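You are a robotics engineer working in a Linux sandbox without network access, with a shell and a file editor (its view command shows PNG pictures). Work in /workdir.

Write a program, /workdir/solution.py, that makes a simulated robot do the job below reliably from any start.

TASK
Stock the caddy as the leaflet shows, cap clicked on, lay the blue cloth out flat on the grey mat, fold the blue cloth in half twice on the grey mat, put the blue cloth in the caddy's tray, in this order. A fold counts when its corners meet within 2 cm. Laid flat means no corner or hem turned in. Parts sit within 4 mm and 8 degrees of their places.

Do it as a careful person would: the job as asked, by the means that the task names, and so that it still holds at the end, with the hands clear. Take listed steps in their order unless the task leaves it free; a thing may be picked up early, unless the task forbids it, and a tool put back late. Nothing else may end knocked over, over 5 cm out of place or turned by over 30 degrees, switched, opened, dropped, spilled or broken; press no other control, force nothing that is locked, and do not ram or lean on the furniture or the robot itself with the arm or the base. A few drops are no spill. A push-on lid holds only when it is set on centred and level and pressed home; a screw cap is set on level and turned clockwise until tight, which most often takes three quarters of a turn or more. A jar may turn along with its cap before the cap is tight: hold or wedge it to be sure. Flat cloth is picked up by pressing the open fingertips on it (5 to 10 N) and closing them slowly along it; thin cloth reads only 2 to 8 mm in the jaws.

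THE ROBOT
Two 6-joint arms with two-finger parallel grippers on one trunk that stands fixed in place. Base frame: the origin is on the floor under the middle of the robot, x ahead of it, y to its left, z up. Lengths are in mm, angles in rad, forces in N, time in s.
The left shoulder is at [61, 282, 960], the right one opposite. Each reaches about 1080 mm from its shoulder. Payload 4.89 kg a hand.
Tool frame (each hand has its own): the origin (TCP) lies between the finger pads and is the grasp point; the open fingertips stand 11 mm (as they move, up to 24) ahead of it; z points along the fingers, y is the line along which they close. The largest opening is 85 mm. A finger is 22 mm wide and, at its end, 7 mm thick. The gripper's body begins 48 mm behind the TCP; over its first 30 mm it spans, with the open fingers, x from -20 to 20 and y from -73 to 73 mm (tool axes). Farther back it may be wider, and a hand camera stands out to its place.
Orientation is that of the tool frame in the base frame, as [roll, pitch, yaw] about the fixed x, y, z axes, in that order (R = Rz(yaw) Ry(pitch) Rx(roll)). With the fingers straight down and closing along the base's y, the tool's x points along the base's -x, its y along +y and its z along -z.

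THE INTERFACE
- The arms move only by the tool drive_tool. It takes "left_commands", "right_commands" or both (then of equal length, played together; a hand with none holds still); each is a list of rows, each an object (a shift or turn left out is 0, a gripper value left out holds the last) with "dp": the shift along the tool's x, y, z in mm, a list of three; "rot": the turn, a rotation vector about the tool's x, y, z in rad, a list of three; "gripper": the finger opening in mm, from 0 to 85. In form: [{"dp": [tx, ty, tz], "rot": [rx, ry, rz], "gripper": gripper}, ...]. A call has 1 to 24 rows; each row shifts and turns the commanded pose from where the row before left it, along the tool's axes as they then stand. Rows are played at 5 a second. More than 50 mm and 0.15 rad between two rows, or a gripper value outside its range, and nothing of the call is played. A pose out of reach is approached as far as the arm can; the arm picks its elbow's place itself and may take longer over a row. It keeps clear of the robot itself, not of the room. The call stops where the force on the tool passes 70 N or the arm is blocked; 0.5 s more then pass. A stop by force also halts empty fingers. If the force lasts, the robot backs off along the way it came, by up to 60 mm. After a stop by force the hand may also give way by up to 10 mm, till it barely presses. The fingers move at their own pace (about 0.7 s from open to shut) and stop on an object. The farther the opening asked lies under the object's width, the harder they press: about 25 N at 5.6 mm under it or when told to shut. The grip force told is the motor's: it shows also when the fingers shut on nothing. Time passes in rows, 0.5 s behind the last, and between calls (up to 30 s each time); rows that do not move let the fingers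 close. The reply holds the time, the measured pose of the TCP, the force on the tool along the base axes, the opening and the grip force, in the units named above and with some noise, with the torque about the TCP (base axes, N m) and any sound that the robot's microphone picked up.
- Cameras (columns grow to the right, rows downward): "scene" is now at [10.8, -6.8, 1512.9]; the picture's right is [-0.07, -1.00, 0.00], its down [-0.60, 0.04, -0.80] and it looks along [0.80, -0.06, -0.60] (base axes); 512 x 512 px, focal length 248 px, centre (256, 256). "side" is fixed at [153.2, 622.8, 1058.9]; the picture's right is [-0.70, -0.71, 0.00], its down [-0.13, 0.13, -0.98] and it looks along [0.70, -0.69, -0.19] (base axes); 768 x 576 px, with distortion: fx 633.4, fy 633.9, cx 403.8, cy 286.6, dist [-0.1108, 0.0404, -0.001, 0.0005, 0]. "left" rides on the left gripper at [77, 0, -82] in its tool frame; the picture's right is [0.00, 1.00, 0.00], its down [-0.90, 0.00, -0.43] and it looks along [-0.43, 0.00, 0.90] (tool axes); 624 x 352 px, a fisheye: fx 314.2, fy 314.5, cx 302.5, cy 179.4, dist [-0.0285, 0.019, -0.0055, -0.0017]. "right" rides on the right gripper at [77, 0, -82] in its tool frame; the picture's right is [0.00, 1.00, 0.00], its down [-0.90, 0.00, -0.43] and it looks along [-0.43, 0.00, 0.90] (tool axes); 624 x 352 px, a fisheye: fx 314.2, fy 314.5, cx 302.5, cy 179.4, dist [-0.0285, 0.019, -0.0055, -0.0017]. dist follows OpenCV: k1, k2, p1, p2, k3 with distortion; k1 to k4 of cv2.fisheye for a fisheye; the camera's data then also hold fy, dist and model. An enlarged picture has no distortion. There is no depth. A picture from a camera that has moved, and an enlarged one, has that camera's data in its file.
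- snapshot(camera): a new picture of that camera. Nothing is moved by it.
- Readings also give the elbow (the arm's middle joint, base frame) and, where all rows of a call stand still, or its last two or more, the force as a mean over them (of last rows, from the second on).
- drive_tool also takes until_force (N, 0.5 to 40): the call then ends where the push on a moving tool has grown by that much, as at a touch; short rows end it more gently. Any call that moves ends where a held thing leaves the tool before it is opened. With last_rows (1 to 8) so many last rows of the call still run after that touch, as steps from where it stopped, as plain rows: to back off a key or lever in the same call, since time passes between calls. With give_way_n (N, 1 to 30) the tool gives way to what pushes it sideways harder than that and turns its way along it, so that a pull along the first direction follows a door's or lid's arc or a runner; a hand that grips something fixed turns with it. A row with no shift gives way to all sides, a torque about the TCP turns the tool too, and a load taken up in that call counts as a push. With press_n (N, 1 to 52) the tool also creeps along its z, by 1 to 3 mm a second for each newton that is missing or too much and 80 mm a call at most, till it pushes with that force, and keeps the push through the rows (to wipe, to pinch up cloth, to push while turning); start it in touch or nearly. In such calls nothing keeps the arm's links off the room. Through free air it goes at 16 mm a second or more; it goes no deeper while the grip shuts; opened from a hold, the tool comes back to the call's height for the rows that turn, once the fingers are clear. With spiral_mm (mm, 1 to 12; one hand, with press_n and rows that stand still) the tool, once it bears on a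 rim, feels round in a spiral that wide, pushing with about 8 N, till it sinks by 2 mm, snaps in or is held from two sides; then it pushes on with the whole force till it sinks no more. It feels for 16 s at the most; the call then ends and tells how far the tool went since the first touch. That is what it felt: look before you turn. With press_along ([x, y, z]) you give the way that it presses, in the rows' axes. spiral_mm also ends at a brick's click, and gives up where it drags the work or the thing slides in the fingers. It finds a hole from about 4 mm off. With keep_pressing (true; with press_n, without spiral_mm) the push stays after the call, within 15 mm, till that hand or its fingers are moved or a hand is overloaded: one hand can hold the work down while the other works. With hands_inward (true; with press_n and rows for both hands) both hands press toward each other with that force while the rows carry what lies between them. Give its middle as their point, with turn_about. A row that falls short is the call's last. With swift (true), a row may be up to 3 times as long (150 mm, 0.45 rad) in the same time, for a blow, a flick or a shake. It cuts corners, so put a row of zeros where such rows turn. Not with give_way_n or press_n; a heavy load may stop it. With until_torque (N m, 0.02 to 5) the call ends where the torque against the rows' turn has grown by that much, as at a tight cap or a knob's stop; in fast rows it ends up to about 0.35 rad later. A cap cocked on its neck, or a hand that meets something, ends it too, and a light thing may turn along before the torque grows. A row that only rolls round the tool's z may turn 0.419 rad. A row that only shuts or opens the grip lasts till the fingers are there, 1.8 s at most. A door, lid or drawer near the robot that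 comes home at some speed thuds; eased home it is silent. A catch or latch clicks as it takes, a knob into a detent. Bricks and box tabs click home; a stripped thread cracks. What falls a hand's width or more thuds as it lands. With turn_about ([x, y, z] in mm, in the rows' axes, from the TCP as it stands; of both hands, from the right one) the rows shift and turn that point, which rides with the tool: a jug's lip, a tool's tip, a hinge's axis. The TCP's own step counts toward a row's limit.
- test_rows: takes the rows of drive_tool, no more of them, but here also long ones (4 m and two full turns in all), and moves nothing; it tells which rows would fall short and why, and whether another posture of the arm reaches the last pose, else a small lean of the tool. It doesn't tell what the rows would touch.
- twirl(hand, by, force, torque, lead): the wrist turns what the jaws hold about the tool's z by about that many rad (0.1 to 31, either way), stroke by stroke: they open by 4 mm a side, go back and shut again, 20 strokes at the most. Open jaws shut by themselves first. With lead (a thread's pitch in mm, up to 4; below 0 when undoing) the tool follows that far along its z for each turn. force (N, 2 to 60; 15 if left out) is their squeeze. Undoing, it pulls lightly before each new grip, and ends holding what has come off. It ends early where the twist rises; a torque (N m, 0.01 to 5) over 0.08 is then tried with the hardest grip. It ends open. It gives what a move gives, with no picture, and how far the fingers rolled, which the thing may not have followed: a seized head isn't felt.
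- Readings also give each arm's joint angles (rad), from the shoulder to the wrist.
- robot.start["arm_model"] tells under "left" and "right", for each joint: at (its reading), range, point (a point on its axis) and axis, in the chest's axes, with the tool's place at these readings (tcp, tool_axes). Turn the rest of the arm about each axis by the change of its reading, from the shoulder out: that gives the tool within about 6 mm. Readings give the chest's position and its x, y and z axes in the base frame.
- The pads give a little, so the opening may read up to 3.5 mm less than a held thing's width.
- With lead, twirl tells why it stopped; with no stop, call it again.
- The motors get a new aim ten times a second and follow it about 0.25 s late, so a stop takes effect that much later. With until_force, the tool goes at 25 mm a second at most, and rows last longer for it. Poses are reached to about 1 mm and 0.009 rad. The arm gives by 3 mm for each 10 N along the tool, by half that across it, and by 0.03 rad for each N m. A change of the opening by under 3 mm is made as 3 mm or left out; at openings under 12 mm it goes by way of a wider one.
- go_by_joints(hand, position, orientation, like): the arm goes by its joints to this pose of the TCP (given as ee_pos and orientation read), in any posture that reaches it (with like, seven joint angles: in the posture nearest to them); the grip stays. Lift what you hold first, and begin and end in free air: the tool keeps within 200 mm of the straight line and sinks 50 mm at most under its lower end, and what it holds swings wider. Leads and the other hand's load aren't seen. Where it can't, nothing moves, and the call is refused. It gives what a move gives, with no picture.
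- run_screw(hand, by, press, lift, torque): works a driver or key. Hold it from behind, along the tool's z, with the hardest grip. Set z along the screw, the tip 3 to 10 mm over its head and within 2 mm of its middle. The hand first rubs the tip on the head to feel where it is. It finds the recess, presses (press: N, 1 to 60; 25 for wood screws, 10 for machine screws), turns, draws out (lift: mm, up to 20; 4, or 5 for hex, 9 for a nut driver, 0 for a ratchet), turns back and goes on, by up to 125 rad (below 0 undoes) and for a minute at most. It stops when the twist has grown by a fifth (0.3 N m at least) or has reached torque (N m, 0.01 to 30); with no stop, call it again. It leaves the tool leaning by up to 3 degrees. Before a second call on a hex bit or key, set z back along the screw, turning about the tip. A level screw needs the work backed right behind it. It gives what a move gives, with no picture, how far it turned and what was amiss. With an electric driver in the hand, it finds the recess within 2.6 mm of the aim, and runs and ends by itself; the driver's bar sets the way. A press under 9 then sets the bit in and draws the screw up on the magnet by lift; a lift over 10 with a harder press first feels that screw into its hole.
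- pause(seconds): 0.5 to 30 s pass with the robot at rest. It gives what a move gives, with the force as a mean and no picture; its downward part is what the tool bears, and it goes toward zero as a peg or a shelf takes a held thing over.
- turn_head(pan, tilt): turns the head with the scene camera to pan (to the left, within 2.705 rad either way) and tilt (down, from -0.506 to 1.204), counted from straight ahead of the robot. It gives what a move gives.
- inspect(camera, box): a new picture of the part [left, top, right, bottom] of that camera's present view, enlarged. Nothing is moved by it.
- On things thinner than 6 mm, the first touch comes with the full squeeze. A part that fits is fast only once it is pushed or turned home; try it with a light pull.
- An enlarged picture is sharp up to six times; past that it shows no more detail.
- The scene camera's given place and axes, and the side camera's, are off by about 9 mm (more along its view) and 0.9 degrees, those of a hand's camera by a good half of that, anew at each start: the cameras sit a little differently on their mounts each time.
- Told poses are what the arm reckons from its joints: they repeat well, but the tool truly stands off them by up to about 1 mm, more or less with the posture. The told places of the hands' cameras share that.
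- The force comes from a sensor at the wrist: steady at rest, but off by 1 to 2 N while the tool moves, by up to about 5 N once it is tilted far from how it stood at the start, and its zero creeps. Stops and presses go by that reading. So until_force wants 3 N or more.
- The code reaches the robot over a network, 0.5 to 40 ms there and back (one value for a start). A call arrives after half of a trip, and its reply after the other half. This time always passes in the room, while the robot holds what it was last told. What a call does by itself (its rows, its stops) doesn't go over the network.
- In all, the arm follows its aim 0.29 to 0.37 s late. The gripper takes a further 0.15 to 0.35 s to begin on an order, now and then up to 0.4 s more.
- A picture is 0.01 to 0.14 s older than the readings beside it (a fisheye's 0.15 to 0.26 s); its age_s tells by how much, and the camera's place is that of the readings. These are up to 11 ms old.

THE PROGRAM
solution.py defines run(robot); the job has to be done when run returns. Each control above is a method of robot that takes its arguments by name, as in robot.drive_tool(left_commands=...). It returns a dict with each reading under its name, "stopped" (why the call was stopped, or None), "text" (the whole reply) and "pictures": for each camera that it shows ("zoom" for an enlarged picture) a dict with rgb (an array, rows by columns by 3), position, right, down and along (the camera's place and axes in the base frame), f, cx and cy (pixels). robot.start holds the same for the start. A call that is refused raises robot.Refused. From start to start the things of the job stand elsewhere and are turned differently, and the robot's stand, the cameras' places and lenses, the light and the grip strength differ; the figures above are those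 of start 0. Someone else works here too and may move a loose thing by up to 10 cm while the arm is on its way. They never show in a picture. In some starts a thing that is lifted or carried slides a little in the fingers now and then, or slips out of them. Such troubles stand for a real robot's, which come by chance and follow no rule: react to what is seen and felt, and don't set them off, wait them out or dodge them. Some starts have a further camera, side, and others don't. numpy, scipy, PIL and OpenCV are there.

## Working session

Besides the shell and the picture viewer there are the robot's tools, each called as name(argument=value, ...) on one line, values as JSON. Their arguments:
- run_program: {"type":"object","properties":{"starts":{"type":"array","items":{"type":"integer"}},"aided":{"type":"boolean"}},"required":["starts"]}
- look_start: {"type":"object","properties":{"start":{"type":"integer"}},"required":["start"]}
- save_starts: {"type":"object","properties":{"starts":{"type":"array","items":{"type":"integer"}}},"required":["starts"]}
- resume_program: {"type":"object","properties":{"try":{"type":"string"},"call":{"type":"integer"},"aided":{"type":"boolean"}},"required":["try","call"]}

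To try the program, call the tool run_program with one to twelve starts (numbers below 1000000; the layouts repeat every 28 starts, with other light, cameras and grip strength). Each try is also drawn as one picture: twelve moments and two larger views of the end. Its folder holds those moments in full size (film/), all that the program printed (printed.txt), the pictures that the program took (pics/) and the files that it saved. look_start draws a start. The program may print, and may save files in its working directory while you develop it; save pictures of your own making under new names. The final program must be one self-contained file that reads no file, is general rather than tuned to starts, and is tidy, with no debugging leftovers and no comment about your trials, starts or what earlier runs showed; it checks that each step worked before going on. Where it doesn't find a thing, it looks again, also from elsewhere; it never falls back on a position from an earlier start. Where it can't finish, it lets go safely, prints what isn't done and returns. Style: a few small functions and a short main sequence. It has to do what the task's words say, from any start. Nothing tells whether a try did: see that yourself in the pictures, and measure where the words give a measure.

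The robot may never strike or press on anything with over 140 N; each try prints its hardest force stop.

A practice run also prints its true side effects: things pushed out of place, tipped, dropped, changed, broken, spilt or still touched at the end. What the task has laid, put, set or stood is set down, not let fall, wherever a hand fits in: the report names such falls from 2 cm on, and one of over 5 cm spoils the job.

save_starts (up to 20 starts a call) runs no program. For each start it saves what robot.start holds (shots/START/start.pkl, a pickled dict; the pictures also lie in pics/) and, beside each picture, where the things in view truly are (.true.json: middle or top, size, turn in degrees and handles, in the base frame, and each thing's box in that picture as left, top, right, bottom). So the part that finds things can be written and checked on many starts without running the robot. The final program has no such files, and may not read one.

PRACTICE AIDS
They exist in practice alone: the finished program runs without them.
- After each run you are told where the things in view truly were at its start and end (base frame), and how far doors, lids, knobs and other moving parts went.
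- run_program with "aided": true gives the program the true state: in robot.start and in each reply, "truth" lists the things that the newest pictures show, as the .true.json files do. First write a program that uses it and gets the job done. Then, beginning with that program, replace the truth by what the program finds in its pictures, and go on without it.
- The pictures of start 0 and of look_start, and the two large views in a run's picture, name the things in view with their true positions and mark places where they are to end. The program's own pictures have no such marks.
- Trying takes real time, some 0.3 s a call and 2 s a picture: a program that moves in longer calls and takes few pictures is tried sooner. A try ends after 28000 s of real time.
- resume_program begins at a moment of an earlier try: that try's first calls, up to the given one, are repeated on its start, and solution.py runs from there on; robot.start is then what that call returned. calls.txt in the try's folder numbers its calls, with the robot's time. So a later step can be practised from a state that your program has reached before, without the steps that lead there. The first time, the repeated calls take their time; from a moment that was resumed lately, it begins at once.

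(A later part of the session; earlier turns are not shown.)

```bash
cd /workdir; ls runs | tail -20; grep "^## slide" runs/088_*/log.txt | head -100
```

```text
087_start237
087_start248
087_start266
087_start276
087_start282
087_start285
087_start296
087_start298
088_start104
088_start106
088_start111
088_start115
088_start120
088_start266
088_start400
088_start401
088_start402
088_start403
088_start404
088_start405
runs/088_start104/log.txt:## slide screen cleaner -1.000 0.930
runs/088_start104/log.txt:## slide screen cleaner -2.000 0.946
runs/088_start104/log.txt:## slide sprayer cap 0.000 0.901
runs/088_start104/log.txt:## slide sprayer cap -3.000 0.000
runs/088_start104/log.txt:## slide dust blower -2.000 0.970
runs/088_start104/log.txt:## slide dust blower -2.000 0.969
runs/088_start104/log.txt:## slide lens brush -1.000 0.978
runs/088_start104/log.txt:## slide lens brush -1.000 0.966
runs/088_start104/log.txt:## slide swab tube -2.000 0.944
runs/088_start104/log.txt:## slide swab tube -3.000 0.942
runs/088_start106/log.txt:## slide screen cleaner -1.000 0.945
runs/088_start106/log.txt:## slide screen cleaner -3.000 0.930
runs/088_start106/log.txt:## slide sprayer cap -1.000 0.971
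runs/088_start106/log.txt:## slide sprayer cap -1.000 0.172
runs/088_start106/log.txt:## slide dust blower 40.000 0.957
runs/088_start106/log.txt:## slide dust blower 40.000 0.962
runs/088_start106/log.txt:## slide dust blower 40.000 0.952
runs/088_start106/log.txt:## slide dust blower 38.000 0.958
runs/088_start106/log.txt:## slide dust blower 40.000 0.962
runs/088_start106/log.txt:## slide dust blower 38.000 0.964
runs/088_start106/log.txt:## slide dust blower 39.000 0.960
runs/088_start106/log.txt:## slide dust blower 38.000 0.960
runs/088_start106/log.txt:## slide dust blower 38.000 0.956
runs/088_start111/log.txt:## slide screen cleaner 2.000 0.875
runs/088_start111/log.txt:## slide screen cleaner 0.000 0.888
runs/088_start111/log.txt:## slide sprayer cap 0.000 0.933
runs/088_start111/log.txt:## slide sprayer cap 0.000 0.102
runs/088_start111/log.txt:## slide dust blower -1.000 0.956
runs/088_start111/log.txt:## slide dust blower -1.000 0.968
runs/088_start111/log.txt:## slide lens brush -1.000 0.966
runs/088_start111/log.txt:## slide lens brush 0.000 0.964
runs/088_start111/log.txt:## slide swab tube 0.000 0.928
runs/088_start111/log.txt:## slide swab tube -1.000 0.894
runs/088_start115/log.txt:## slide screen cleaner 1.000 0.947
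runs/088_start115/log.txt:## slide screen cleaner -2.000 0.938
runs/088_start115/log.txt:## slide sprayer cap 0.000 0.971
runs/088_start115/log.txt:## slide sprayer cap -1.000 0.046
runs/088_start115/log.txt:## slide dust blower 40.000 0.958
runs/088_start115/log.txt:## slide dust blower 38.000 0.953
runs/088_start115/log.txt:## slide dust blower 37.000 0.956
runs/088_start115/log.txt:## slide dust blower 39.000 0.958
runs/088_start115/log.txt:## slide dust blower 38.000 0.956
runs/088_start115/log.txt:## slide dust blower 37.000 0.951
runs/088_start115/log.txt:## slide dust blower 40.000 0.956
runs/088_start115/log.txt:## slide dust blower 37.000 0.953
runs/088_start115/log.txt:## slide dust blower 39.000 0.955
runs/088_start115/log.txt:## slide dust blower 40.000 0.945
runs/088_start115/log.txt:## slide dust blower 40.000 0.959
runs/088_start120/log.txt:## slide screen cleaner 10.000 0.922
runs/088_start120/log.txt:## slide screen cleaner -1.000 0.946
runs/088_start120/log.txt:## slide screen cleaner -3.000 0.923
runs/088_start120/log.txt:## slide sprayer cap -1.000 0.888
runs/088_start120/log.txt:## slide sprayer cap -8.000 0.000
runs/088_start120/log.txt:## slide dust blower -1.000 0.958
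runs/088_start120/log.txt:## slide dust blower -1.000 0.964
runs/088_start120/log.txt:## slide lens brush 0.000 0.969
runs/088_start120/log.txt:## slide lens brush 0.000 0.972
runs/088_start120/log.txt:## slide swab tube -2.000 0.938
runs/088_start120/log.txt:## slide swab tube -2.000 0.932
runs/088_start266/log.txt:## slide screen cleaner -3.000 0.933
runs/088_start266/log.txt:## slide screen cleaner -4.000 0.939
runs/088_start266/log.txt:## slide sprayer cap -1.000 0.960
runs/088_start266/log.txt:## slide sprayer cap -2.000 0.016
runs/088_start266/log.txt:## slide dust blower -2.000 0.953
runs/088_start266/log.txt:## slide dust blower -2.000 0.962
runs/088_start266/log.txt:## slide lens brush 11.000 0.955
runs/088_start266/log.txt:## slide lens brush -1.000 0.965
runs/088_start266/log.txt:## slide lens brush -1.000 0.957
runs/088_start266/log.txt:## slide swab tube 0.000 0.921
runs/088_start266/log.txt:## slide swab tube -1.000 0.906
runs/088_start400/log.txt:## slide screen cleaner -2.000 0.915
runs/088_start400/log.txt:## slide screen cleaner -4.000 0.918
runs/088_start400/log.txt:## slide sprayer cap -1.000 0.943
runs/088_start400/log.txt:## slide sprayer cap -2.000 0.122
runs/088_start400/log.txt:## slide dust blower 44.000 0.997
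runs/088_start400/log.txt:## slide dust blower 40.000 0.960
runs/088_start400/log.txt:## slide dust blower 44.000 0.998
runs/088_start400/log.txt:## slide dust blower 44.000 0.991
runs/088_start400/log.txt:## slide dust blower 40.000 0.964
runs/088_start401/log.txt:## slide screen cleaner -2.000 0.869
runs/088_start401/log.txt:## slide screen cleaner -3.000 0.903
runs/088_start401/log.txt:## slide sprayer cap 0.000 0.893
runs/088_start401/log.txt:## slide sprayer cap -2.000 0.007
runs/088_start401/log.txt:## slide dust blower 43.000 0.961
runs/088_start401/log.txt:## slide dust blower -3.000 0.962
runs/088_start401/log.txt:## slide dust blower -2.000 0.961
runs/088_start401/log.txt:## slide lens brush -1.000 0.950
runs/088_start401/log.txt:## slide lens brush -1.000 0.950
runs/088_start401/log.txt:## slide swab tube -2.000 0.915
runs/088_start401/log.txt:## slide swab tube -1.000 0.925
runs/088_start402/log.txt:## slide screen cleaner -1.000 0.911
runs/088_start402/log.txt:## slide screen cleaner -3.000 0.886
runs/088_start402/log.txt:## slide sprayer cap -1.000 0.896
runs/088_start402/log.txt:## slide sprayer cap -8.000 0.000
runs/088_start402/log.txt:## slide dust blower -2.000 0.957
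runs/088_start402/log.txt:## slide dust blower -2.000 0.963
runs/088_start402/log.txt:## slide lens brush -1.000 0.947
runs/088_start402/log.txt:## slide lens brush -1.000 0.945
runs/088_start402/log.txt:## slide swab tube -2.000 0.887
runs/088_start402/log.txt:## slide swab tube -2.000 0.890
```

```bash
cd /workdir; cat src/40_parts.py src/45_caddy.py
```

```text
# ---------------------------------------------------------------- finding the parts

Lie = namedtuple("Lie", "foot axis")            # the middle of a part's foot, and its axis from there


def stands(lie):
    return bool(lie.axis[2] > 0.9)


class Part:
    """A round part. `shape` lists its pieces as (paint, heights, radii, ends), where ends names the
    rims that show: f at the foot, t on top, o all round a bright top."""

    def __init__(self, name, shape, hold_at, socket, lean=0.0):
        self.name, self.shape, self.hold_at, self.socket, self.lean = name, shape, hold_at, socket, lean
        self.heights = np.concatenate([piece[1] for piece in shape]).astype(float)
        self.radii = np.concatenate([piece[2] for piece in shape]).astype(float)
        self.height = self.heights[-1]
        self.body = next(paint for paint, z, _, _ in shape if z[0] <= hold_at <= z[-1])
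        self.width = 2 * self.radius(hold_at)
        rows = []
        for paint, z, r, ends in shape:
            for h in np.arange(z[0] + 3, z[-1] - 2, 4.0):
                slope = np.interp(h - 0.5, z, r) - np.interp(h + 0.5, z, r)
                rows.append((paint, h, np.interp(h, z, r), slope, np.nan))
            rims = {"f": [(0, -1)], "t": [(-1, 1)], "o": [(-1, 1), (-1, -1)]}
            for i, slope in (rim for end in ends for rim in rims[end]):
                rows += [(paint, z[i], r[i], slope, spread) for spread in (0.3, 0.6, 0.85, 0.98)]
        self.paints = np.array([row[0] for row in rows])
        self.rows = np.array([row[1:] for row in rows])

    def radius(self, height):
        return np.interp(height, self.heights, self.radii)

    def outline(self, axis, sight, rows):
        """Points of the outline's two sides seen along sight lines, from the foot, and their outward directions."""
        z, r, slope, spread = self.rows[rows].T[..., None]
        sight = sight[:, None]
        across = unit(np.cross(axis, sight) + 1e-9)
        away = np.cross(across, axis)
        lean = -slope * (sight @ axis / np.maximum(np.sum(sight * away, -1), 1e-6))[..., None]
        c = np.where(np.isnan(spread), np.clip(lean, -1, 1), spread * np.sign(lean))
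        out = np.array([c * away + side * np.sqrt(1 - c * c) * across for side in (1, -1)])
        normal = out + slope * axis
        normal -= sight * np.sum(normal * sight, -1, keepdims=True)
        return z * axis + r * out, unit(normal + 1e-9)

    def balls(self, lie, paint=None):
        """The part, or its pieces of one paint, as balls: rows of x, y, z and radius."""
        return [(*(lie.foot + h * lie.axis), np.interp(h, z, r)) for own, z, r, _ in self.shape
                if paint in (own, None) for h in np.linspace(z[0] + 3, z[-1] - 3, 2 + (z[-1] - z[0]) // 10)]

    def lying(self, angle):
        """How it lies on its side, counted from the table under the place where it is held."""
        slant = (self.radii.max() - self.radii[0]) / self.heights[np.argmax(self.radii)].clip(40)
        axis = unit(heading(angle) + UP * slant)
        return Lie(UP * self.radii[0] - at_height(axis * self.hold_at, 0), axis)


CLEANER = Part("screen cleaner", [("teal", [0, 62, 72], [14.8, 14.8, 11], "f"), ("white", [72, 82], [9.2, 9.2], ""),
                                  ("white", [82, 91], [6, 6], "o")], hold_at=47, socket=0)
CAP = Part("sprayer cap", [("white", [0, 26], [12.5, 12.5], "fo")], hold_at=18, socket=0)
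BLOWER = Part("dust blower", [("black", [0, 22], [11.7, 11.7], "f"),
                              ("red", [22, 32, 48, 64, 74, 78], [10, 20, 23.7, 20, 10.5, 8], ""),
                              ("black", [78, 112], [4.5, 1.5], "t")], hold_at=48, socket=1, lean=0.55)
BRUSH = Part("lens brush", [("black", [0, 58], [7, 7], "f"), ("any", [58, 70, 86, 94], [7, 6, 8.7, 6], "")],
             hold_at=48, socket=2)
SWABS = Part("swab tube", [("yellow", [0, 70], [10, 10], "f"), ("white", [70, 82], [10.5, 10.5], "o")],
             hold_at=64, socket=3)
LEAFLET_ORDER = (CLEANER, CAP, BLOWER, BRUSH, SWABS)
SEARCH_ORDER = (BLOWER, CLEANER, SWABS, BRUSH, CAP)


def ramp(x, none, full):
    return np.clip((x - none) / (full - none), 0, 1)


def tones(rgb):
    """Red against green, blue against green, and brightness, all as logarithms."""
    r, g, b = np.moveaxis(np.log(rgb + 4), -1, 0)
    return r - g, b - g, np.log(rgb.sum(-1) + 12)


def painted(paint, rgb):
    red, blue, _ = tones(rgb)
    if paint == "teal":
        return ramp(red, -0.2, -0.5) * ramp(blue, 0.35, 0.15)
    if paint == "blue":
        return ramp(blue - red, 0.35, 0.6) * ramp(blue, 0.12, 0.24)
    if paint == "red":
        return ramp(red, 0.7, 1.05)
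    if paint == "yellow":
        return ramp(-blue - 1.5 * red, 0.2, 0.6) * ramp(red, -0.3, -0.15)
    if paint == "white":
        return ramp(abs(red), 0.3, 0.15) * ramp(abs(blue), 0.35, 0.2)
    return ramp(abs(red - 0.15), 0.55, 0.35) * ramp(blue, 0.45, 0.25)


def contrast(paint, inner, outer):
    """How much an edge looks like that of a thing of this paint, from 0 to 1."""
    if paint not in ("white", "black", "any"):
        return np.maximum(painted(paint, inner) - painted(paint, outer), 0)
    redder, bluer, brighter = np.subtract(tones(inner), tones(outer))
    if paint == "any":
        return ramp(abs(redder - bluer) + abs(brighter), 0.1, 0.6)
    return painted(paint, inner) * (ramp(brighter, 0.05, 0.6) if paint == "white" else ramp(brighter, -0.15, -0.65))


def match(part, view, feet, axis, margin):
    """How well the part's outline fits the picture, for each place of its foot, from 0 to 1."""
    def fit(feet, rows):
        middle = feet + axis * part.height / 2
        points, normals = part.outline(axis, unit(middle - view.position), rows)
        normals = normals * np.maximum(margin, view.pixel_size(middle))[:, None, None]
        inner, outer = (view.sample(feet[:, None] + points + sign * normals) for sign in (-1, 1))
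        total = 0
        for paint in np.unique(part.paints[rows]):
            mine = part.paints[rows] == paint
            sides = np.nan_to_num(contrast(paint, inner[:, :, mine], outer[:, :, mine]))
            total = total + (sides.mean(0) + sides.min(0)).sum(-1) / 2
        return total / len(part.paints[rows])

    if len(feet) <= 300:
        return fit(feet, slice(None))
    body = np.flatnonzero(np.isnan(part.rows[:, 3]) & (part.paints == part.body))
    likely = np.argsort(fit(feet, body[[0, len(body) // 2, -2]]))[-300:]
    scores = np.zeros(len(feet))
    scores[likely] = fit(feet[likely], slice(None))
    return scores


def climb(score, start, stages):
    """Finds the best level point near `start`, on ever finer grids: stages of (reach, step, margin)."""
    for reach, step, margin in stages:
        points = grid(start, reach, step).reshape(-1, 3)
        scores = score(points, margin)
        start = points[np.argmax(scores)]
    return start, scores.max()


def only_table(view, table, level, balls):
    """The view with some balls, and all beside the table, blanked out."""
    rim = [at_height(p, level) for a, b in zip(table[:, 0], np.roll(table[:, 0], -1, 0)) for p in np.linspace(a, b, 20)]
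    shape = view.project(np.array(rim)).clip(-9999, 9999).astype(np.int32)
    inside = cv2.fillPoly(np.zeros(view.rgb.shape[:2], np.uint8), [shape], 1)
    view = copy.copy(view)
    view.rgb = np.where(inside[..., None], view.rgb, np.float32(np.nan))
    for *middle, radius in balls:
        size = (radius + 3) / view.pixel_size(middle)
        cv2.circle(view.rgb, view.project(middle).clip(-999, 9999).astype(int), int(size), (np.nan,) * 3, -1)
    return view


FINE = ((3, 1, 1.5), (1, 0.25, 1.0))


def find_standing(part, view, near, reach):
    foot, score = climb(lambda feet, margin: match(part, view, feet, UP, margin), near, ((reach, 3, 2.5), *FINE))
    return Lie(foot, UP), score


def find_lying(part, view, near, reach):
    def search(near, angles, stages):
        found = []
        for angle in angles:
            lie = part.lying(angle)
            found.append((*climb(lambda at, margin: match(part, view, at + lie.foot, lie.axis, margin), near, stages), angle))
        return max(found, key=lambda item: item[1])

    near, _, angle = search(near, np.arange(0, 2 * np.pi, np.pi / 12), ((reach, 6, 4.0),))
    near, score, angle = search(near, angle + np.arange(-0.2, 0.21, 0.04), ((6, 2, 2.5), *FINE))
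    lie = part.lying(angle)
    return Lie(near + lie.foot, lie.axis), score


def cap_lie(view, lie, last_axis):
    """A cap on its side is taken to point as it last did, or else at the robot. One that stands with its dark mouth
    up is taken to lie pointing at the robot: standing that up then truly lays it so."""
    axis = lie.axis * np.sign(lie.axis @ (last_axis + 0.01 * heading(np.pi)))
    if stands(lie):
        middle, rim = (np.median(tones(view.sample(lie.foot + CAP.height * UP + radius * RING))[2]) for radius in (3, 10.5))
        axis = heading(np.pi) if middle < rim - 0.3 else UP
    return Lie(lie.foot + (lie.axis - axis) * CAP.height / 2, axis)


def slide_of(part, view, lie):
    """How far down its axis from a lie a view shows a part's foot; 0 where that doesn't show."""
    paint, _, radii, _ = part.shape[0]
    across = unit(np.cross(lie.axis, view.position - lie.foot))
    rim = np.array([lie.foot + radii[0] * turn(angle * lie.axis) @ np.cross(across, lie.axis) for angle in (-0.4, 0, 0.4)])
    slides = np.arange(-8.0, 45)
    inner, *outer = (view.sample(rim - (slides + d)[:, None, None] * lie.axis) for d in (-3, 3, 6, 9))
    edges = np.nan_to_num(np.min([contrast(paint, inner, beyond) for beyond in outer], 0).mean(1))
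    edges = ndimage.gaussian_filter1d(edges, 1.5)
    trace("slide", part.name, slides[np.argmax(edges)], edges.max())
    return slides[np.argmax(edges)] * (edges.max() > 0.4)
# ---------------------------------------------------------------- finding the caddy

# The caddy's own frame: the origin is on the table under the middle of the tray, the sockets lie along +x.
TRAY_SIDE, FLOOR, WALL, RIM = 210.0, 4.0, 22.0, 26.0
CAP_SEAT = 72.0                                 # the cap's mouth over the cleaner's foot
SOCKETS = np.array([[133, 82, RIM], [133, 20, RIM], [133, -36, RIM], [133, -85, RIM]])
SOCKET_RADII = ((16, 20.5), (13, 17.3), (8, 12.2), (11, 15.2))
OUTLINE = np.array([edge for t in np.linspace(-90, 90, 9) for edge in (     # points of its top, and the way out
    [(-108, t, WALL), (-1, 0, 0)], [(158, t, FLOOR), (1, 0, 0)], [(t, -108, WALL), (0, -1, 0)], [(t, 108, WALL), (0, 1, 0)])])


def rims_match(view, centres, angle, margin, sockets=range(4)):
    """How well the sockets' bright rims fit the picture, for each place of the caddy, from 0 to 1."""
    total = 0
    for socket in sockets:
        middle = centres[:, None] + turn(UP * angle) @ SOCKETS[socket]
        for radius, out in zip(SOCKET_RADII[socket], (-1, 1)):
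            rim, beside = (view.sample(middle + RING * (radius + out * d)) for d in (-min(margin, 2), margin))
            total = total + np.nansum(contrast("white", rim, beside), -1)
    return total / (2 * len(RING) * len(sockets))


def outline_match(view, centres, angle, margin):
    """How well the caddy's outline fits the picture, for each place of the caddy, from 0 to 1."""
    tops, out = np.moveaxis(OUTLINE @ turn(UP * angle).T, 1, 0)
    points = centres[:, None] + tops
    points[np.sum((view.position - points) * out, -1) > 0, 2] = centres[0, 2]
    margin = max(margin, 2 * view.pixel_size(centres[0]))
    inner, outer = (view.sample(points + out * d) for d in (-margin, margin))
    edges = np.maximum(painted("white", inner) - painted("white", outer), contrast("white", inner, outer))
    return np.nansum(edges, -1) / np.maximum(np.isfinite(edges).sum(-1), 30)


def fit_caddy(view, caddy, reach):
    """The caddy's place by its outline, and how well that fits."""
    near, angle = caddy
    stages = [(np.arange(-3, 4) * 0.015, (9, 1.5, 3.0)), (np.arange(-2, 3) * 0.004, (1.5, 0.5, 1.5))]
    for turns, stage in [(np.arange(-8, 9) * 0.06, (reach, 8, 8.0))] * (reach > 9) + stages:
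        found = [(*climb(lambda at, margin: outline_match(view, at, a, margin), near, [stage]), a) for a in angle + turns]
        near, score, angle = max(found, key=lambda item: item[1] - 0.1 * abs(item[2] - angle))
    return Place(near, angle), score


def find_caddy(view, near, reach):
    """The caddy in a wide view: a white square of the tray's size with the sockets along one side."""
    points = grid(near + UP * 12, reach, 3)
    rgb = np.nan_to_num(view.sample(points))
    pale = painted("white", rgb) > 0.5
    bright = pale & (rgb[..., 2] > 0.7 * np.percentile(rgb[pale, 2], 90)) if pale.any() else pale
    count, labels = cv2.connectedComponents(opened(bright, 21).astype(np.uint8))
    found = []
    for k in range(1, count):
        box = cv2.minAreaRect(points[labels == k][:, :2].astype(np.float32))
        if all(0.7 < side / TRAY_SIDE < 1.3 for side in box[1]):
            corners = cv2.boxPoints(box)
            found += [fit_caddy(view, Place(at_height(box[0], near[2]), angle_of(corners[i] - corners[i - 1])), 32)
                      for i in range(4)]
    return max(found, key=lambda item: item[1] + rims_match(view, item[0].centre[None], item[0].angle, 3)[0],
               default=(None, 0.0))
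```

```bash
cd /workdir; cat src/60_stock.py src/50_room.py src/90_main.py
```

```text
# ---------------------------------------------------------------- stocking the caddy

Hold = namedtuple("Hold", "hand part lie")      # a part in a hand, and its lie in the tool's frame
YAWS = np.arange(-10, 11) * np.pi / 12
LEANS = (0, 0.3, 0.55, 0.8, 1.0, -0.3, -0.55, -0.8, -1.0)


def hand_boxes(opening):
    """One half (y > 0) of the gripper and its camera, as low and high corners in the tool's frame."""
    w = opening / 2
    return np.array([[-11, w, 8, 11, w + 9, 24], [-12, w, -14, 12, w + 17, 8], [-20, w, -48, 20, 45 + 0.7 * w, -14],
                     [-20, 0, -90, 20, 76, -46], [-42, 0, -260, 42, 42, -85], [40, 0, -125, 100, 35, -75],
                     [-52, 0, -125, 0, 30, -78]]).reshape(-1, 2, 3)


def lowest_points(pose, opening):
    """The height of the lowest point of each of the hand's boxes."""
    up = pose.R[2] * [1, -np.sign(pose.R[2, 1]), 1]
    return pose.p[2] + (hand_boxes(opening) * up).min(1).sum(-1)


def clearance(pose, opening, balls):
    """How far the hand stays from some balls as it comes straight down to a pose."""
    if not len(balls):
        return np.inf
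    balls, boxes = np.asarray(balls), hand_boxes(opening)
    local = (balls[:, :3] - pose.p - UP * np.arange(0, 81, 20)[:, None, None]) @ pose.R
    local[..., 1] = abs(local[..., 1])
    outside = np.maximum(boxes[:, 0] - local[..., None, :], local[..., None, :] - boxes[:, 1]).clip(0)
    return (np.linalg.norm(outside, axis=-1) - balls[:, 3:]).min()


def roomiest(room, hand, part, choices):
    """Of (pose, cost) choices for handling a part, the one in reach that keeps best clear of things."""
    opening, best, least = part.width + 18, None, np.inf
    hard = room.balls(but=part) + room.walls
    for pose, cost in choices:
        hover = Pose(at_height(pose.p, max(room.level + HOVER, pose.p[2] + 60)), pose.R)
        if cost - 25 > least or min(slack(hand, pose), slack(hand, hover)) < 0 or abs(yaw_of(pose.R)) > 2.65:
            continue
        free = min(clearance(pose, opening, hard), lowest_points(pose, opening)[2:].min() - room.level - 5)
        cost -= min(free, 15) + min(clearance(pose, opening, room.heap), 10)
        if free > 3 and cost < least:
            best, least = pose, cost
    return best


def plan_grasp(rig, room, hand, part, leans):
    """A pose for taking a part; the leans are counted from the part's axis."""
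    lie = room.lies[part]
    frame = turn(UP * angle_of(lie.axis)) @ turn([0, np.arccos(min(1, lie.axis[2])), 0])
    point, choices = lie.foot + lie.axis * part.hold_at, []
    for lean in leans:
        for yaw in YAWS if stands(lie) else (0, np.pi):
            R = frame @ facing_down(yaw, lean)
            pose = Pose(point - 8 * R[:, 2], R)
            sunk = room.level_at(point) + 2.5 - lowest_points(pose, part.width + 18)[0]
            twist = abs(yaw_of(R) - yaw_of(rig.pose(hand).R))
            if sunk < 18:
                choices.append((raised(pose, max(sunk, 0)), 8 * abs(lean) + 3 * (lean < 0) + 2 * twist))
    return roomiest(room, hand, part, choices)


def upright_poses(hold, foot, yaws):
    """Poses of the hand that stand the held part on a point."""
    across = np.array([0.0, 1.0, 0.0])
    R = np.array([np.cross(across, hold.lie.axis), across, hold.lie.axis])
    return [Pose(foot - turn(UP * yaw) @ R @ hold.lie.foot, turn(UP * yaw) @ R) for yaw in yaws]


def close_look(rig, room, hand, part):
    """Finds a part, and its neighbours, with the camera of the hand that hovers over it."""
    lie, wide = room.lies[part], rig.look(hand)
    near = lie.foot + lie.axis * part.hold_at
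    for other, place in list(room.lies.items()):
        if other is not part and stands(place) and np.linalg.norm(place.foot - lie.foot) < 200:
            if not spot(room, other, wide, place.foot, 6):
                spot(room, other, wide, place.foot, 110, needed=0.6)
    view = rig.look(hand, at=grid(near, 65, 65))
    return any(spot(room, part, seen, near, reach, lying=True) for seen, reach in ((view, 12), (view, 50), (wide, 150)))


def take(rig, room, hand, part, leans):
    """Grips a part; returns the hold, or None if the part has to be looked for again."""
    opening, hover = part.width + 18, None
    rest(rig, *(other for other in HANDS if other != hand))
    for _ in range(4):
        grasp = plan_grasp(rig, room, hand, part, leans)
        if grasp is None:
            return None
        last, hover = hover, Pose(at_height(grasp.p, room.level + HOVER), grasp.R)
        if last and np.linalg.norm(last.p - hover.p) < 12 and np.allclose(last.R, hover.R, atol=0.3):
            break
        rig.move(hand, *rig.over(hand, hover, hover.p[2]), grip=opening, exact=True)
        if not close_look(rig, room, hand, part):
            return None
    else:
        return None
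    trace("grasp", hand, part.name, grasp.p, yaw_of(grasp.R), grasp.R[2])
    rig.move(hand, hover, exact=True)
    if rig.move(hand, grasp, step=5, until_force=8, exact=True):
        rig.grip([hand], 0)
        if 0.65 * part.width < rig.width(hand) < part.width + 3:
            now, lie = rig.pose(hand), room.lies.pop(part)
            return Hold(hand, part, Lie((lie.foot - now.p) @ now.R * [1, 0, 1], unit(lie.axis @ now.R * [1, 0, 1])))
    let_go(rig, room, hand, opening)
    return None


def let_go(rig, room, hand, opening):
    rig.grip([hand], opening)
    now = rig.pose(hand)
    rig.move(hand, raised(now, 30), Pose(at_height(now.p, max(room.level + HOVER, now.p[2] + 60)), now.R),
             step=20, exact=True)


def holding(rig, hold):
    return rig.width(hold.hand) > 0.6 * hold.part.width and "left the tool" not in str(rig.reading["stopped"])


def lie_at(hold, pose):
    return Lie(pose.p + pose.R @ hold.lie.foot, pose.R @ hold.lie.axis)


def has_slid(rig, hold):
    """Tells whether a look shows the part clearly further out of the fingers, and if so corrects the hold."""
    slide = slide_of(hold.part, rig.look(hold.hand), lie_at(hold, rig.pose(hold.hand)))
    if slide > 9:
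        hold.lie.foot[:] -= slide * hold.lie.axis
    return slide > 9


def lowest_way(room, hold, pose):
    """A pose, raised till the held part and the hand are clear of the table and of what stands on it."""
    things = np.array(room.balls() + room.heap)
    own = np.array(hold.part.balls(lie_at(hold, pose)))
    least = room.level + 10 - min((own[:, 2] - own[:, 3]).min(), lowest_points(pose, hold.part.width).min())
    for dz in np.arange(max(least, 0), 200, 5):
        gaps = np.linalg.norm(own[:, None, :3] + UP * dz - things[:, :3], axis=-1) - own[:, 3:] - things[:, 3]
        if gaps.min() > 10 and clearance(raised(pose, dz), hold.part.width, things) > 4:
            break
    return raised(pose, dz)


def carry(rig, room, hold, *goals):
    """Carries a part through poses, no higher than the things on the way need; tells whether it is still held."""
    stops = [rig.pose(hold.hand), *goals]
    way = [lowest_way(room, hold, between(a, b, t)) for a, b in zip(stops, stops[1:])
           for t in np.linspace(0, 1, 2 + int(np.linalg.norm(b.p - a.p) / 20 + abs(yaw_of(b.R) - yaw_of(a.R)) / 0.3))]
    heights = ndimage.maximum_filter1d([pose.p[2] for pose in way], 3)
    rig.move(hold.hand, *(Pose(at_height(pose.p, z), pose.R) for pose, z in zip(way, heights)), step=22, exact=True)
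    return holding(rig, hold)


def lower(rig, hold, goal, force):
    """Lowers the held part till it touches; tells how far over the goal that was, or None if it is lost."""
    rig.move(hold.hand, Pose(at_height(goal.p, rig.pose(hold.hand).p[2]), goal.R), exact=True)
    if holding(rig, hold):
        rig.move(hold.hand, raised(goal, -12 - 0.6 * force), step=5, until_force=force)
    return rig.pose(hold.hand).p[2] - goal.p[2] if holding(rig, hold) else None


def free_spot(room):
    """A place on the mat that both hands reach, well away from the other parts."""
    spots = [placed(room.mat, (dx, dy, 0)) for dx in (-40, -120, 20) for dy in (20, -70, 110)]
    things = np.array([ball[:3] for ball in room.balls() + room.heap])
    return max(spots, key=lambda p: min(100, np.linalg.norm((things - p)[:, :2], axis=1).min()))


def set_down(rig, room, hold, goal):
    """Carries the held part to a pose and lets go; tells whether it got there."""
    arrived = carry(rig, room, hold, goal) and lower(rig, hold, goal, 4) is not None
    trace("stand", arrived, rig.pose(hold.hand).p - goal.p)
    room.lies[hold.part] = lie_at(hold, goal)
    let_go(rig, room, hold.hand, hold.part.width + 18)
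    return arrived


def stand_on_mat(rig, room, hold):
    yaw = yaw_of(rig.pose(hold.hand).R)
    choices = [(pose, abs(yaw_of(pose.R) - yaw) - min(0, slack(hold.hand, pose))) for pose in upright_poses(hold, free_spot(room), YAWS)]
    return set_down(rig, room, hold, roomiest(room, hold.hand, hold.part, choices) or min(choices, key=lambda c: c[1])[0])


def swing_round(rig, room, hold):
    """Lays a fallen part that points away from the robot on the mat, turned so that it can be stood up."""
    now = rig.pose(hold.hand)
    swing = np.copysign(2.3, yaw_of(now.R)) - yaw_of(now.R)
    return set_down(rig, room, hold, Pose(at_height(free_spot(room), now.p[2]), turn(UP * swing) @ now.R))


def over_socket(rig, room, part):
    """Brings the empty right hand over a part's place, and returns a close view of it."""
    foot = room.home(part).foot
    pose = Pose(at_height(foot, room.level + HOVER + 15), facing_down(room.caddy.angle + np.pi / 2))
    rest(rig, "left")
    rig.move("right", *rig.over("right", pose, pose.p[2]), grip=70, exact=True)
    return rig.look("right", at=[foot + UP * z + dxy for z in (0, 100) for dxy in grid(0, 35, 35)])


def measure_socket(rig, room, part):
    """Measures closely where a part has to go: its socket's rim or, for the cap, the cleaner."""
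    for _ in range(3):
        view, foot = over_socket(rig, room, part), room.home(CLEANER).foot
        if part is CAP:
            lie, score = find_standing(CLEANER, view, foot, 12)
            centre = room.caddy.centre + lie.foot - foot
        else:
            centre, score = climb(lambda at, margin: rims_match(view, at, room.caddy.angle, margin, [part.socket]),
                                  room.caddy.centre, ((15, 1.5, 2.0), (1.5, 0.25, 0.8)))
        trace("socket", part.name, centre, score)
        if score > (0.35 if part is CAP else 0.55):
            room.caddy = Place(centre, room.caddy.angle)
            return True
        survey_caddy(rig, room)
    return False


def follow_caddy(rig, room):
    """Tells whether the right hand's camera shows the caddy clearly elsewhere, and if so notes its new place."""
    view = rig.look("right")
    caddy, score = fit_caddy(view, room.caddy, 120)
    old = outline_match(view, room.caddy.centre[None], room.caddy.angle, 6)[0]
    trace("follow", caddy, score, old)
    moved = score > max(0.45, old + 0.2)
    if moved:
        room.caddy = caddy
    return moved


def push_home(rig, hold, goal):
    """Lowers a part into its socket, or the cap onto the cleaner, feeling for the way in if need be."""
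    cap, hand, rig.sounds = hold.part is CAP, hold.hand, ""
    gap = lower(rig, hold, goal, 8)
    trace("gap", gap)
    if gap is not None and gap > (6 if cap else 14) and not rig.heard_click():
        rig.drive({hand: [{}, {}]}, press_n=9, spiral_mm=5)
        gap = rig.pose(hand).p[2] - goal.p[2] if holding(rig, hold) else None
        trace("gap after spiral", gap)
    if gap is None or gap > 14 or not cap:
        return gap is not None and gap <= 14
    for force in (20, 30):
        if not rig.heard_click():
            rig.move(hand, raised(rig.pose(hand), -force), step=2, until_force=force)
    rig.move(hand, raised(rig.pose(hand), goal.p[2] - rig.pose(hand).p[2]), step=2, until_force=10)
    return rig.heard_click()


def seat(rig, room, hold):
    """Takes the held part to its place in the caddy, with a look at it before the tray and before its socket.
    Where that fails, it goes back on the mat."""
    for _ in range(3):
        foot, yaws = room.home(hold.part).foot, [room.caddy.angle + np.pi / 2]
        goal, = upright_poses(hold, foot, yaws)
        stops = placed(room.caddy, [(40, TRAY_SIDE / 2 + 50, 0), (SOCKETS[hold.part.socket] - [70, 0, RIM])])
        if any(not carry(rig, room, hold, *upright_poses(hold, stop, yaws)) or has_slid(rig, hold) for stop in stops):
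            break
        if not follow_caddy(rig, room):
            if carry(rig, room, hold, goal) and push_home(rig, hold, goal):
                dragged = at_height(rig.pose(hold.hand).p - goal.p, 0)
                room.caddy = Place(room.caddy.centre + dragged, room.caddy.angle)
                let_go(rig, room, hold.hand, hold.part.width + 14)
                return True
            break
    if holding(rig, hold):
        stand_on_mat(rig, room, hold)
    else:
        let_go(rig, room, hold.hand, hold.part.width + 14)
    return False


def is_home(rig, room, part, doubt):
    """Tells whether a close look shows a part in its place, which is known to within a doubt."""
    foot = room.home(part).foot
    lie, score = find_standing(part, over_socket(rig, room, part), foot, doubt + 4)
    trace("home", part.name, lie.foot - foot, score)
    return score > 0.25 and np.linalg.norm(lie.foot - foot) < doubt


def fetch(rig, room, part):
    """Moves a part, or else the nearest one that is in its way, to the middle of the mat."""
    foot = room.lies[part].foot
    distances = {other: np.linalg.norm(lie.foot - foot) for other, lie in room.lies.items()}
    for mover in sorted((other for other in distances if distances[other] < 150), key=distances.get):
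        slanted = [lean for lean in LEANS if abs(lean) >= mover.lean and (lean > -1 or mover is not CAP)]
        for leans, put in ((slanted, stand_on_mat), ([np.pi / 2], swing_round))[:2 - stands(room.lies[mover])]:
            for hand in HANDS if room.lies[mover].foot[1] > 0 else HANDS[::-1]:
                if plan_grasp(rig, room, hand, mover, leans):
                    hold = take(rig, room, hand, mover, leans)
                    return hold is not None and put(rig, room, hold)
    return False


def stock_part(rig, room, part):
    """Brings one part to its place; what the right hand can't take as it stands goes by way of the mat."""
    for _ in range(14):
        if part not in room.lies:
            went_well = False
        elif stands(room.lies[part]) and np.linalg.norm(room.lies[part].foot - room.home(part).foot) < 10:
            del room.lies[part]
            return room.seated.append(part)
        elif stands(room.lies[part]) and plan_grasp(rig, room, "right", part, [part.lean]):
            hold = measure_socket(rig, room, part) and take(rig, room, "right", part, [part.lean])
            if hold and seat(rig, room, hold) and is_home(rig, room, part, 8):
                return room.seated.append(part)
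            went_well = False
        else:
            went_well = fetch(rig, room, part)
        if not went_well:
            survey_caddy(rig, room)
            survey(rig, room)
    raise Trouble("the " + part.name + " is not in its place")


def stock_caddy(rig, room):
    survey_caddy(rig, room)
    survey(rig, room)
    for part in LEAFLET_ORDER:
        stock_part(rig, room, part)
# ---------------------------------------------------------------- what is on the table

HOVER = 150.0                                   # TCP over the table, with the fingers clear of all parts


class Room:
    def __init__(self, mat, table, edge):
        self.mat, self.table, self.edge = mat, table, edge
        self.level = mat.centre[2]
        self.caddy = None
        self.cloth = mat.centre                 # where the cloth was last seen or put
        self.tried = []                         # tips of the cloth that were of no use
        self.lies = {}                          # where each loose part was last seen or put
        self.seated = []
        self.walls, self.heap = [], []          # balls for the leaflet, and for the cloth

    def home(self, part):
        """Where a part belongs."""
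        return Lie(placed(self.caddy, at_height(SOCKETS[part.socket], FLOOR + CAP_SEAT * (part is CAP))), UP)

    def balls(self, but=None, paint=None):
        """The parts and the sockets as balls; with a paint, only the pieces that have it."""
        lies = {**self.lies, **{part: self.home(part) for part in self.seated}}
        balls = [ball for part, lie in lies.items() if part is not but for ball in part.balls(lie, paint)]
        if paint in ("white", None):
            balls += [(*placed(self.caddy, at - UP * r), r) for at, (_, r) in zip(SOCKETS, SOCKET_RADII)]
        if paint is None:
            balls += [(*placed(self.caddy, top - UP * 4), 4) for top, _ in OUTLINE]
        return balls

    def level_at(self, p):
        """The height of what lies under a point: the table, or the caddy's floor."""
        x, y, _ = (p - self.caddy.centre) @ turn(UP * self.caddy.angle)
        return self.level + FLOOR * bool(-108 < x < 158 and abs(y) < 108)


def rest(rig, *hands):
    """Takes hands up and out of the head's view; one that has not got there then goes straight."""
    for level in (940, 0):
        for hand in hands:
            if np.linalg.norm(rig.pose(hand).p - rest_pose(hand).p) > 20:
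                rig.move(hand, *rig.over(hand, rest_pose(hand), level), step=48)


def camera_over(hand, target, height, yaws):
    """A pose in reach from which the hand's camera sees a point in the middle of its picture."""
    poses = []
    for lean in (0.0, 0.2, 0.4, 0.6):
        for yaw in yaws:
            R = facing_down(yaw, lean)
            sight = R @ unit([-0.3, 0, 1])
            poses.append(Pose(target + sight * height / sight[2] - R @ [77, 0, -82], R))
    return next((pose for pose in poses if slack(hand, pose) > 0 and pose.p[0] > 450), None)


def sightings(rig, room, first=None):
    """Yields views of the table, each with the middle and reach of the patch that it shows:
    from the head, and then from the hands."""
    patches = [room.mat.centre + [40, dy, 0] for dy in (400, 0, -400, 800, -800)]
    patches = [patch for patch in patches if within(room.table, patch) > 80]
    if first is not None:
        patches.sort(key=lambda patch: np.linalg.norm(patch - first))
    rest(rig, *HANDS)
    for patch in patches:
        yield rig.look("scene", at=grid(patch + UP * 20, 270, 270)), patch, 270
    for patch in patches:
        hand = "left" if patch[1] > 0 else "right"
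        for yaw in (0.0, -SIDE[hand]):
            pose = camera_over(hand, patch, 400, [yaw])
            if pose and rig.move(hand, *rig.over(hand, pose, room.level + 250), grip=85, exact=True):
                yield rig.look(hand), patch, 270
        rest(rig, hand)


def note_clutter(room, view, patch, reach):
    """Notes the cloth, and the foot of the standing leaflet, as things to keep clear of."""
    points = grid(patch + [60, 0, 0], (reach + 60, reach), 6)
    rgb = view.sample(points)
    on_mat = abs((points - room.mat.centre) @ turn(UP * room.mat.angle))[..., :2].max(-1) < MAT_SIDE / 2 + 8
    pale = ndimage.binary_closing((painted("white", rgb) > 0.3) & ~on_mat, iterations=2)
    pale = ndimage.binary_opening(pale, np.ones((25, 6)))
    foot = pale & ~np.roll(pale, 1, 0) & (np.linalg.norm(points - room.caddy.centre, axis=-1) > 210)
    heap = view.onto(points[opened(painted("blue", rgb) > 0.5, 3)][::3], room.level + 22)
    room.heap = [b for b in room.heap if abs(b[1] - patch[1]) > reach] + [np.r_[p, 10] for p in heap]
    room.walls = [b for b in room.walls if abs(b[1] - patch[1]) > reach] + \
                 [np.r_[p + UP * z, 4] for p in points[foot][::2] for z in range(10, 270, 30)]


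def spot(room, part, view, near, reach, lying=False, needed=0.4):
    """Looks for a loose part in one view and notes it; tells how well it fits there, or 0."""
    view = only_table(view, room.table, room.level, room.balls(but=part, paint=part.body))
    near = at_height(near, room.level_at(near))
    last = room.lies.get(part, Lie(near, UP))
    lie, score = find_standing(part, view, near, reach)
    if lying and score < 0.7:
        fallen, fit = find_lying(part, view, near, reach)
        lie, score = (fallen, fit) if fit > score + (0.1 if stands(last) else -0.1) else (lie, score)
    trace("spot", part.name, lie, score)
    if score > needed:
        room.lies[part] = cap_lie(view, lie, last.axis) if part is CAP else lie
    return score * (score > needed)


def survey(rig, room):
    """Looks over the table till all loose parts are found; the clearest sight of each counts."""
    fits = {part: 0.4 for part in SEARCH_ORDER if part not in room.seated}
    room.lies.clear()
    for view, patch, reach in sightings(rig, room):
        from_head = view.position[0] < 300
        if from_head:
            note_clutter(room, view, patch, reach)
        for part, fit in fits.items():
            if fit < 0.55:
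                fits[part] = spot(room, part, view, patch, reach, lying=True, needed=fit) or fit
        if min(fits.values()) > (0.55 if from_head else 0.4):
            return


def survey_caddy(rig, room):
    first = room.caddy.centre if room.caddy else room.mat.centre - [0, 400, 0]
    for view, patch, reach in sightings(rig, room, first):
        caddy, score = find_caddy(view, patch, reach)
        trace("caddy", caddy, score)
        if score > 0.6:
            room.caddy = caddy
            return
    raise Trouble("the caddy is not found")


def touch_table(rig, hand, spot):
    """The table's height, felt with the shut fingertips."""
    start = Pose(spot + UP * (tip_ahead(0) + 45), facing_down(0))
    rig.move(hand, *rig.over(hand, start, spot[2] + 220), grip=0)
    for depth, step in ((100, 5), (8, 1)):
        rig.move(hand, raised(rig.pose(hand), -depth), step=step, until_force=4)
        if not rig.reading["stopped"]:
            raise Trouble("the table is not felt")
        level = rig.pose(hand).p[2] - tip_ahead(0) + 0.3 * max(0, rig.reading[hand + "_wrist_force"][2])
        rig.move(hand, raised(rig.pose(hand), 4))
    return level


def find_mat(rig):
    """The mat's rough place and the head's view of it, whichever colour cast the head's camera has."""
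    rest(rig, *HANDS)
    for pan, tilt in ((-0.05, 0.72), (0.3, 0.6), (-0.4, 0.6), (0, 0.95)):
        rig.turn_head(pan, tilt)
        for cast in (1, 1.2, 0.83, 1.44, 0.7):
            rig.gains["scene"] = np.array([cast, 1, cast ** -0.6])
            mat = guess_mat(rig.lens("scene"))
            if mat is not None:
                rig.gains["scene"] = white_balance(rig.lens("scene"), mat)
                view = rig.look("scene", at=grid(mat.centre, 270, 270))
                _, mat, support = calibrate([view], mat, [100, 100, 50, 0.3], (3, 0.005))
                trace("mat", cast, mat, support)
                if support > 70:
                    return mat, view
    raise Trouble("the mat is not found")


def seat_camera(rig, hand, mat):
    """Calibrates a hand's camera on the mat's edges; returns the mat's place by it, and its views."""
    views, s = [], SIDE[hand]
    for dx, dy, height, yaw in ((-90, 0, 290, 0), (-150, -120, 165, 1.57), (-150, 160, 165, -1.57),
                                (30, 150, 165, -2.6), (40, 140, 165, 0)):
        pose = Pose(placed(mat, (dx, s * dy, height)), facing_down(s * yaw))
        if slack(hand, pose) > 0 and rig.move(hand, *rig.over(hand, pose, mat.centre[2] + HOVER), grip=85, exact=True):
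            rig.look(hand)
            if not views:
                rig.gains[hand] = white_balance(rig.lens(hand), mat)
            views.append(rig.lens(hand))
    rest(rig, hand)
    rig.mounts[hand], mat, support = calibrate(views, mat, [50, 50, 0.3, 0.1], (5, 0.009))
    trace("calib", hand, rig.mounts[hand], mat, support)
    if support < 100:
        raise Trouble("the mat's edges are not seen")
    return mat, views


def get_bearings(rig):
    """Finds the mat and the table's height, and by them how the three cameras truly sit."""
    mat, overview = find_mat(rig)
    level = touch_table(rig, "right", placed(mat, (-80, -60, 0)))
    places, views = zip(*(seat_camera(rig, hand, Place(at_height(mat.centre, level), mat.angle)) for hand in HANDS[::-1]))
    mat = Place(at_height(np.mean([place.centre for place in places], 0), level), np.mean([place.angle for place in places]))
    rig.mounts["scene"], _, _ = calibrate([overview], mat, [0.3, 0.3, 0.3, 0.001], (9, 0.016))
    rig.gains["scene"] = white_balance(overview, mat)
    table, edge = find_table(rig.lens("scene"), level), find_edge(sum(views, []), mat)
    trace("edge", edge)
    trace("table", *(rig.mounts[c].round(5).tolist() for c in ("scene", "left", "right")))
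    trace("gains", {k: np.round(v, 3).tolist() for k, v in rig.gains.items()})
    if table is None or edge is None:
        raise Trouble("the table's edge is not seen")
    return Room(mat, table, edge)
# ---------------------------------------------------------------- the job

def stow_cloth(rig, room):
    """Lays the cloth flat, folds it twice and puts it in the tray; begins anew where a step comes out badly."""
    for _ in range(4):
        lay_flat(rig, room)
        if fold(rig, room, 1) and fold(rig, room, 2) and put_in_tray(rig, room):
            return
    raise Trouble("the cloth doesn't stay neatly folded")


def check_caddy(rig, room):
    """Looks once more at each part in its place; the cap stands for the cleaner under it."""
    for part in LEAFLET_ORDER[1:]:
        if not any(is_home(rig, room, part, doubt) for doubt in (8, 15)):
            raise Trouble("the " + part.name + " is not seen in its place")


def withdraw(rig):
    """Sets down whatever the hands still hold, and takes them clear."""
    for hand in HANDS:
        if rig.squeeze(hand) > 5 and rig.width(hand) > 1:
            rig.move(hand, raised(rig.pose(hand), -350), step=5, until_force=5)
            rig.grip([hand], min(85, rig.width(hand) + 20))
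    rest(rig, *HANDS)


def run(robot):
    rig = Rig(Spy(robot))
    steps = [("stocking the caddy", stock_caddy),
             ("laying out, folding and stowing the cloth", stow_cloth),
             ("the last check of the parts", check_caddy)]
    try:
        room = get_bearings(rig)
        while steps:
            steps[0][1](rig, room)
            steps.pop(0)
    except (Trouble, robot.Refused) as trouble:
        print(f"Stopped: {trouble}. Not done:", "; ".join(name for name, _ in steps))
    withdraw(rig)
```

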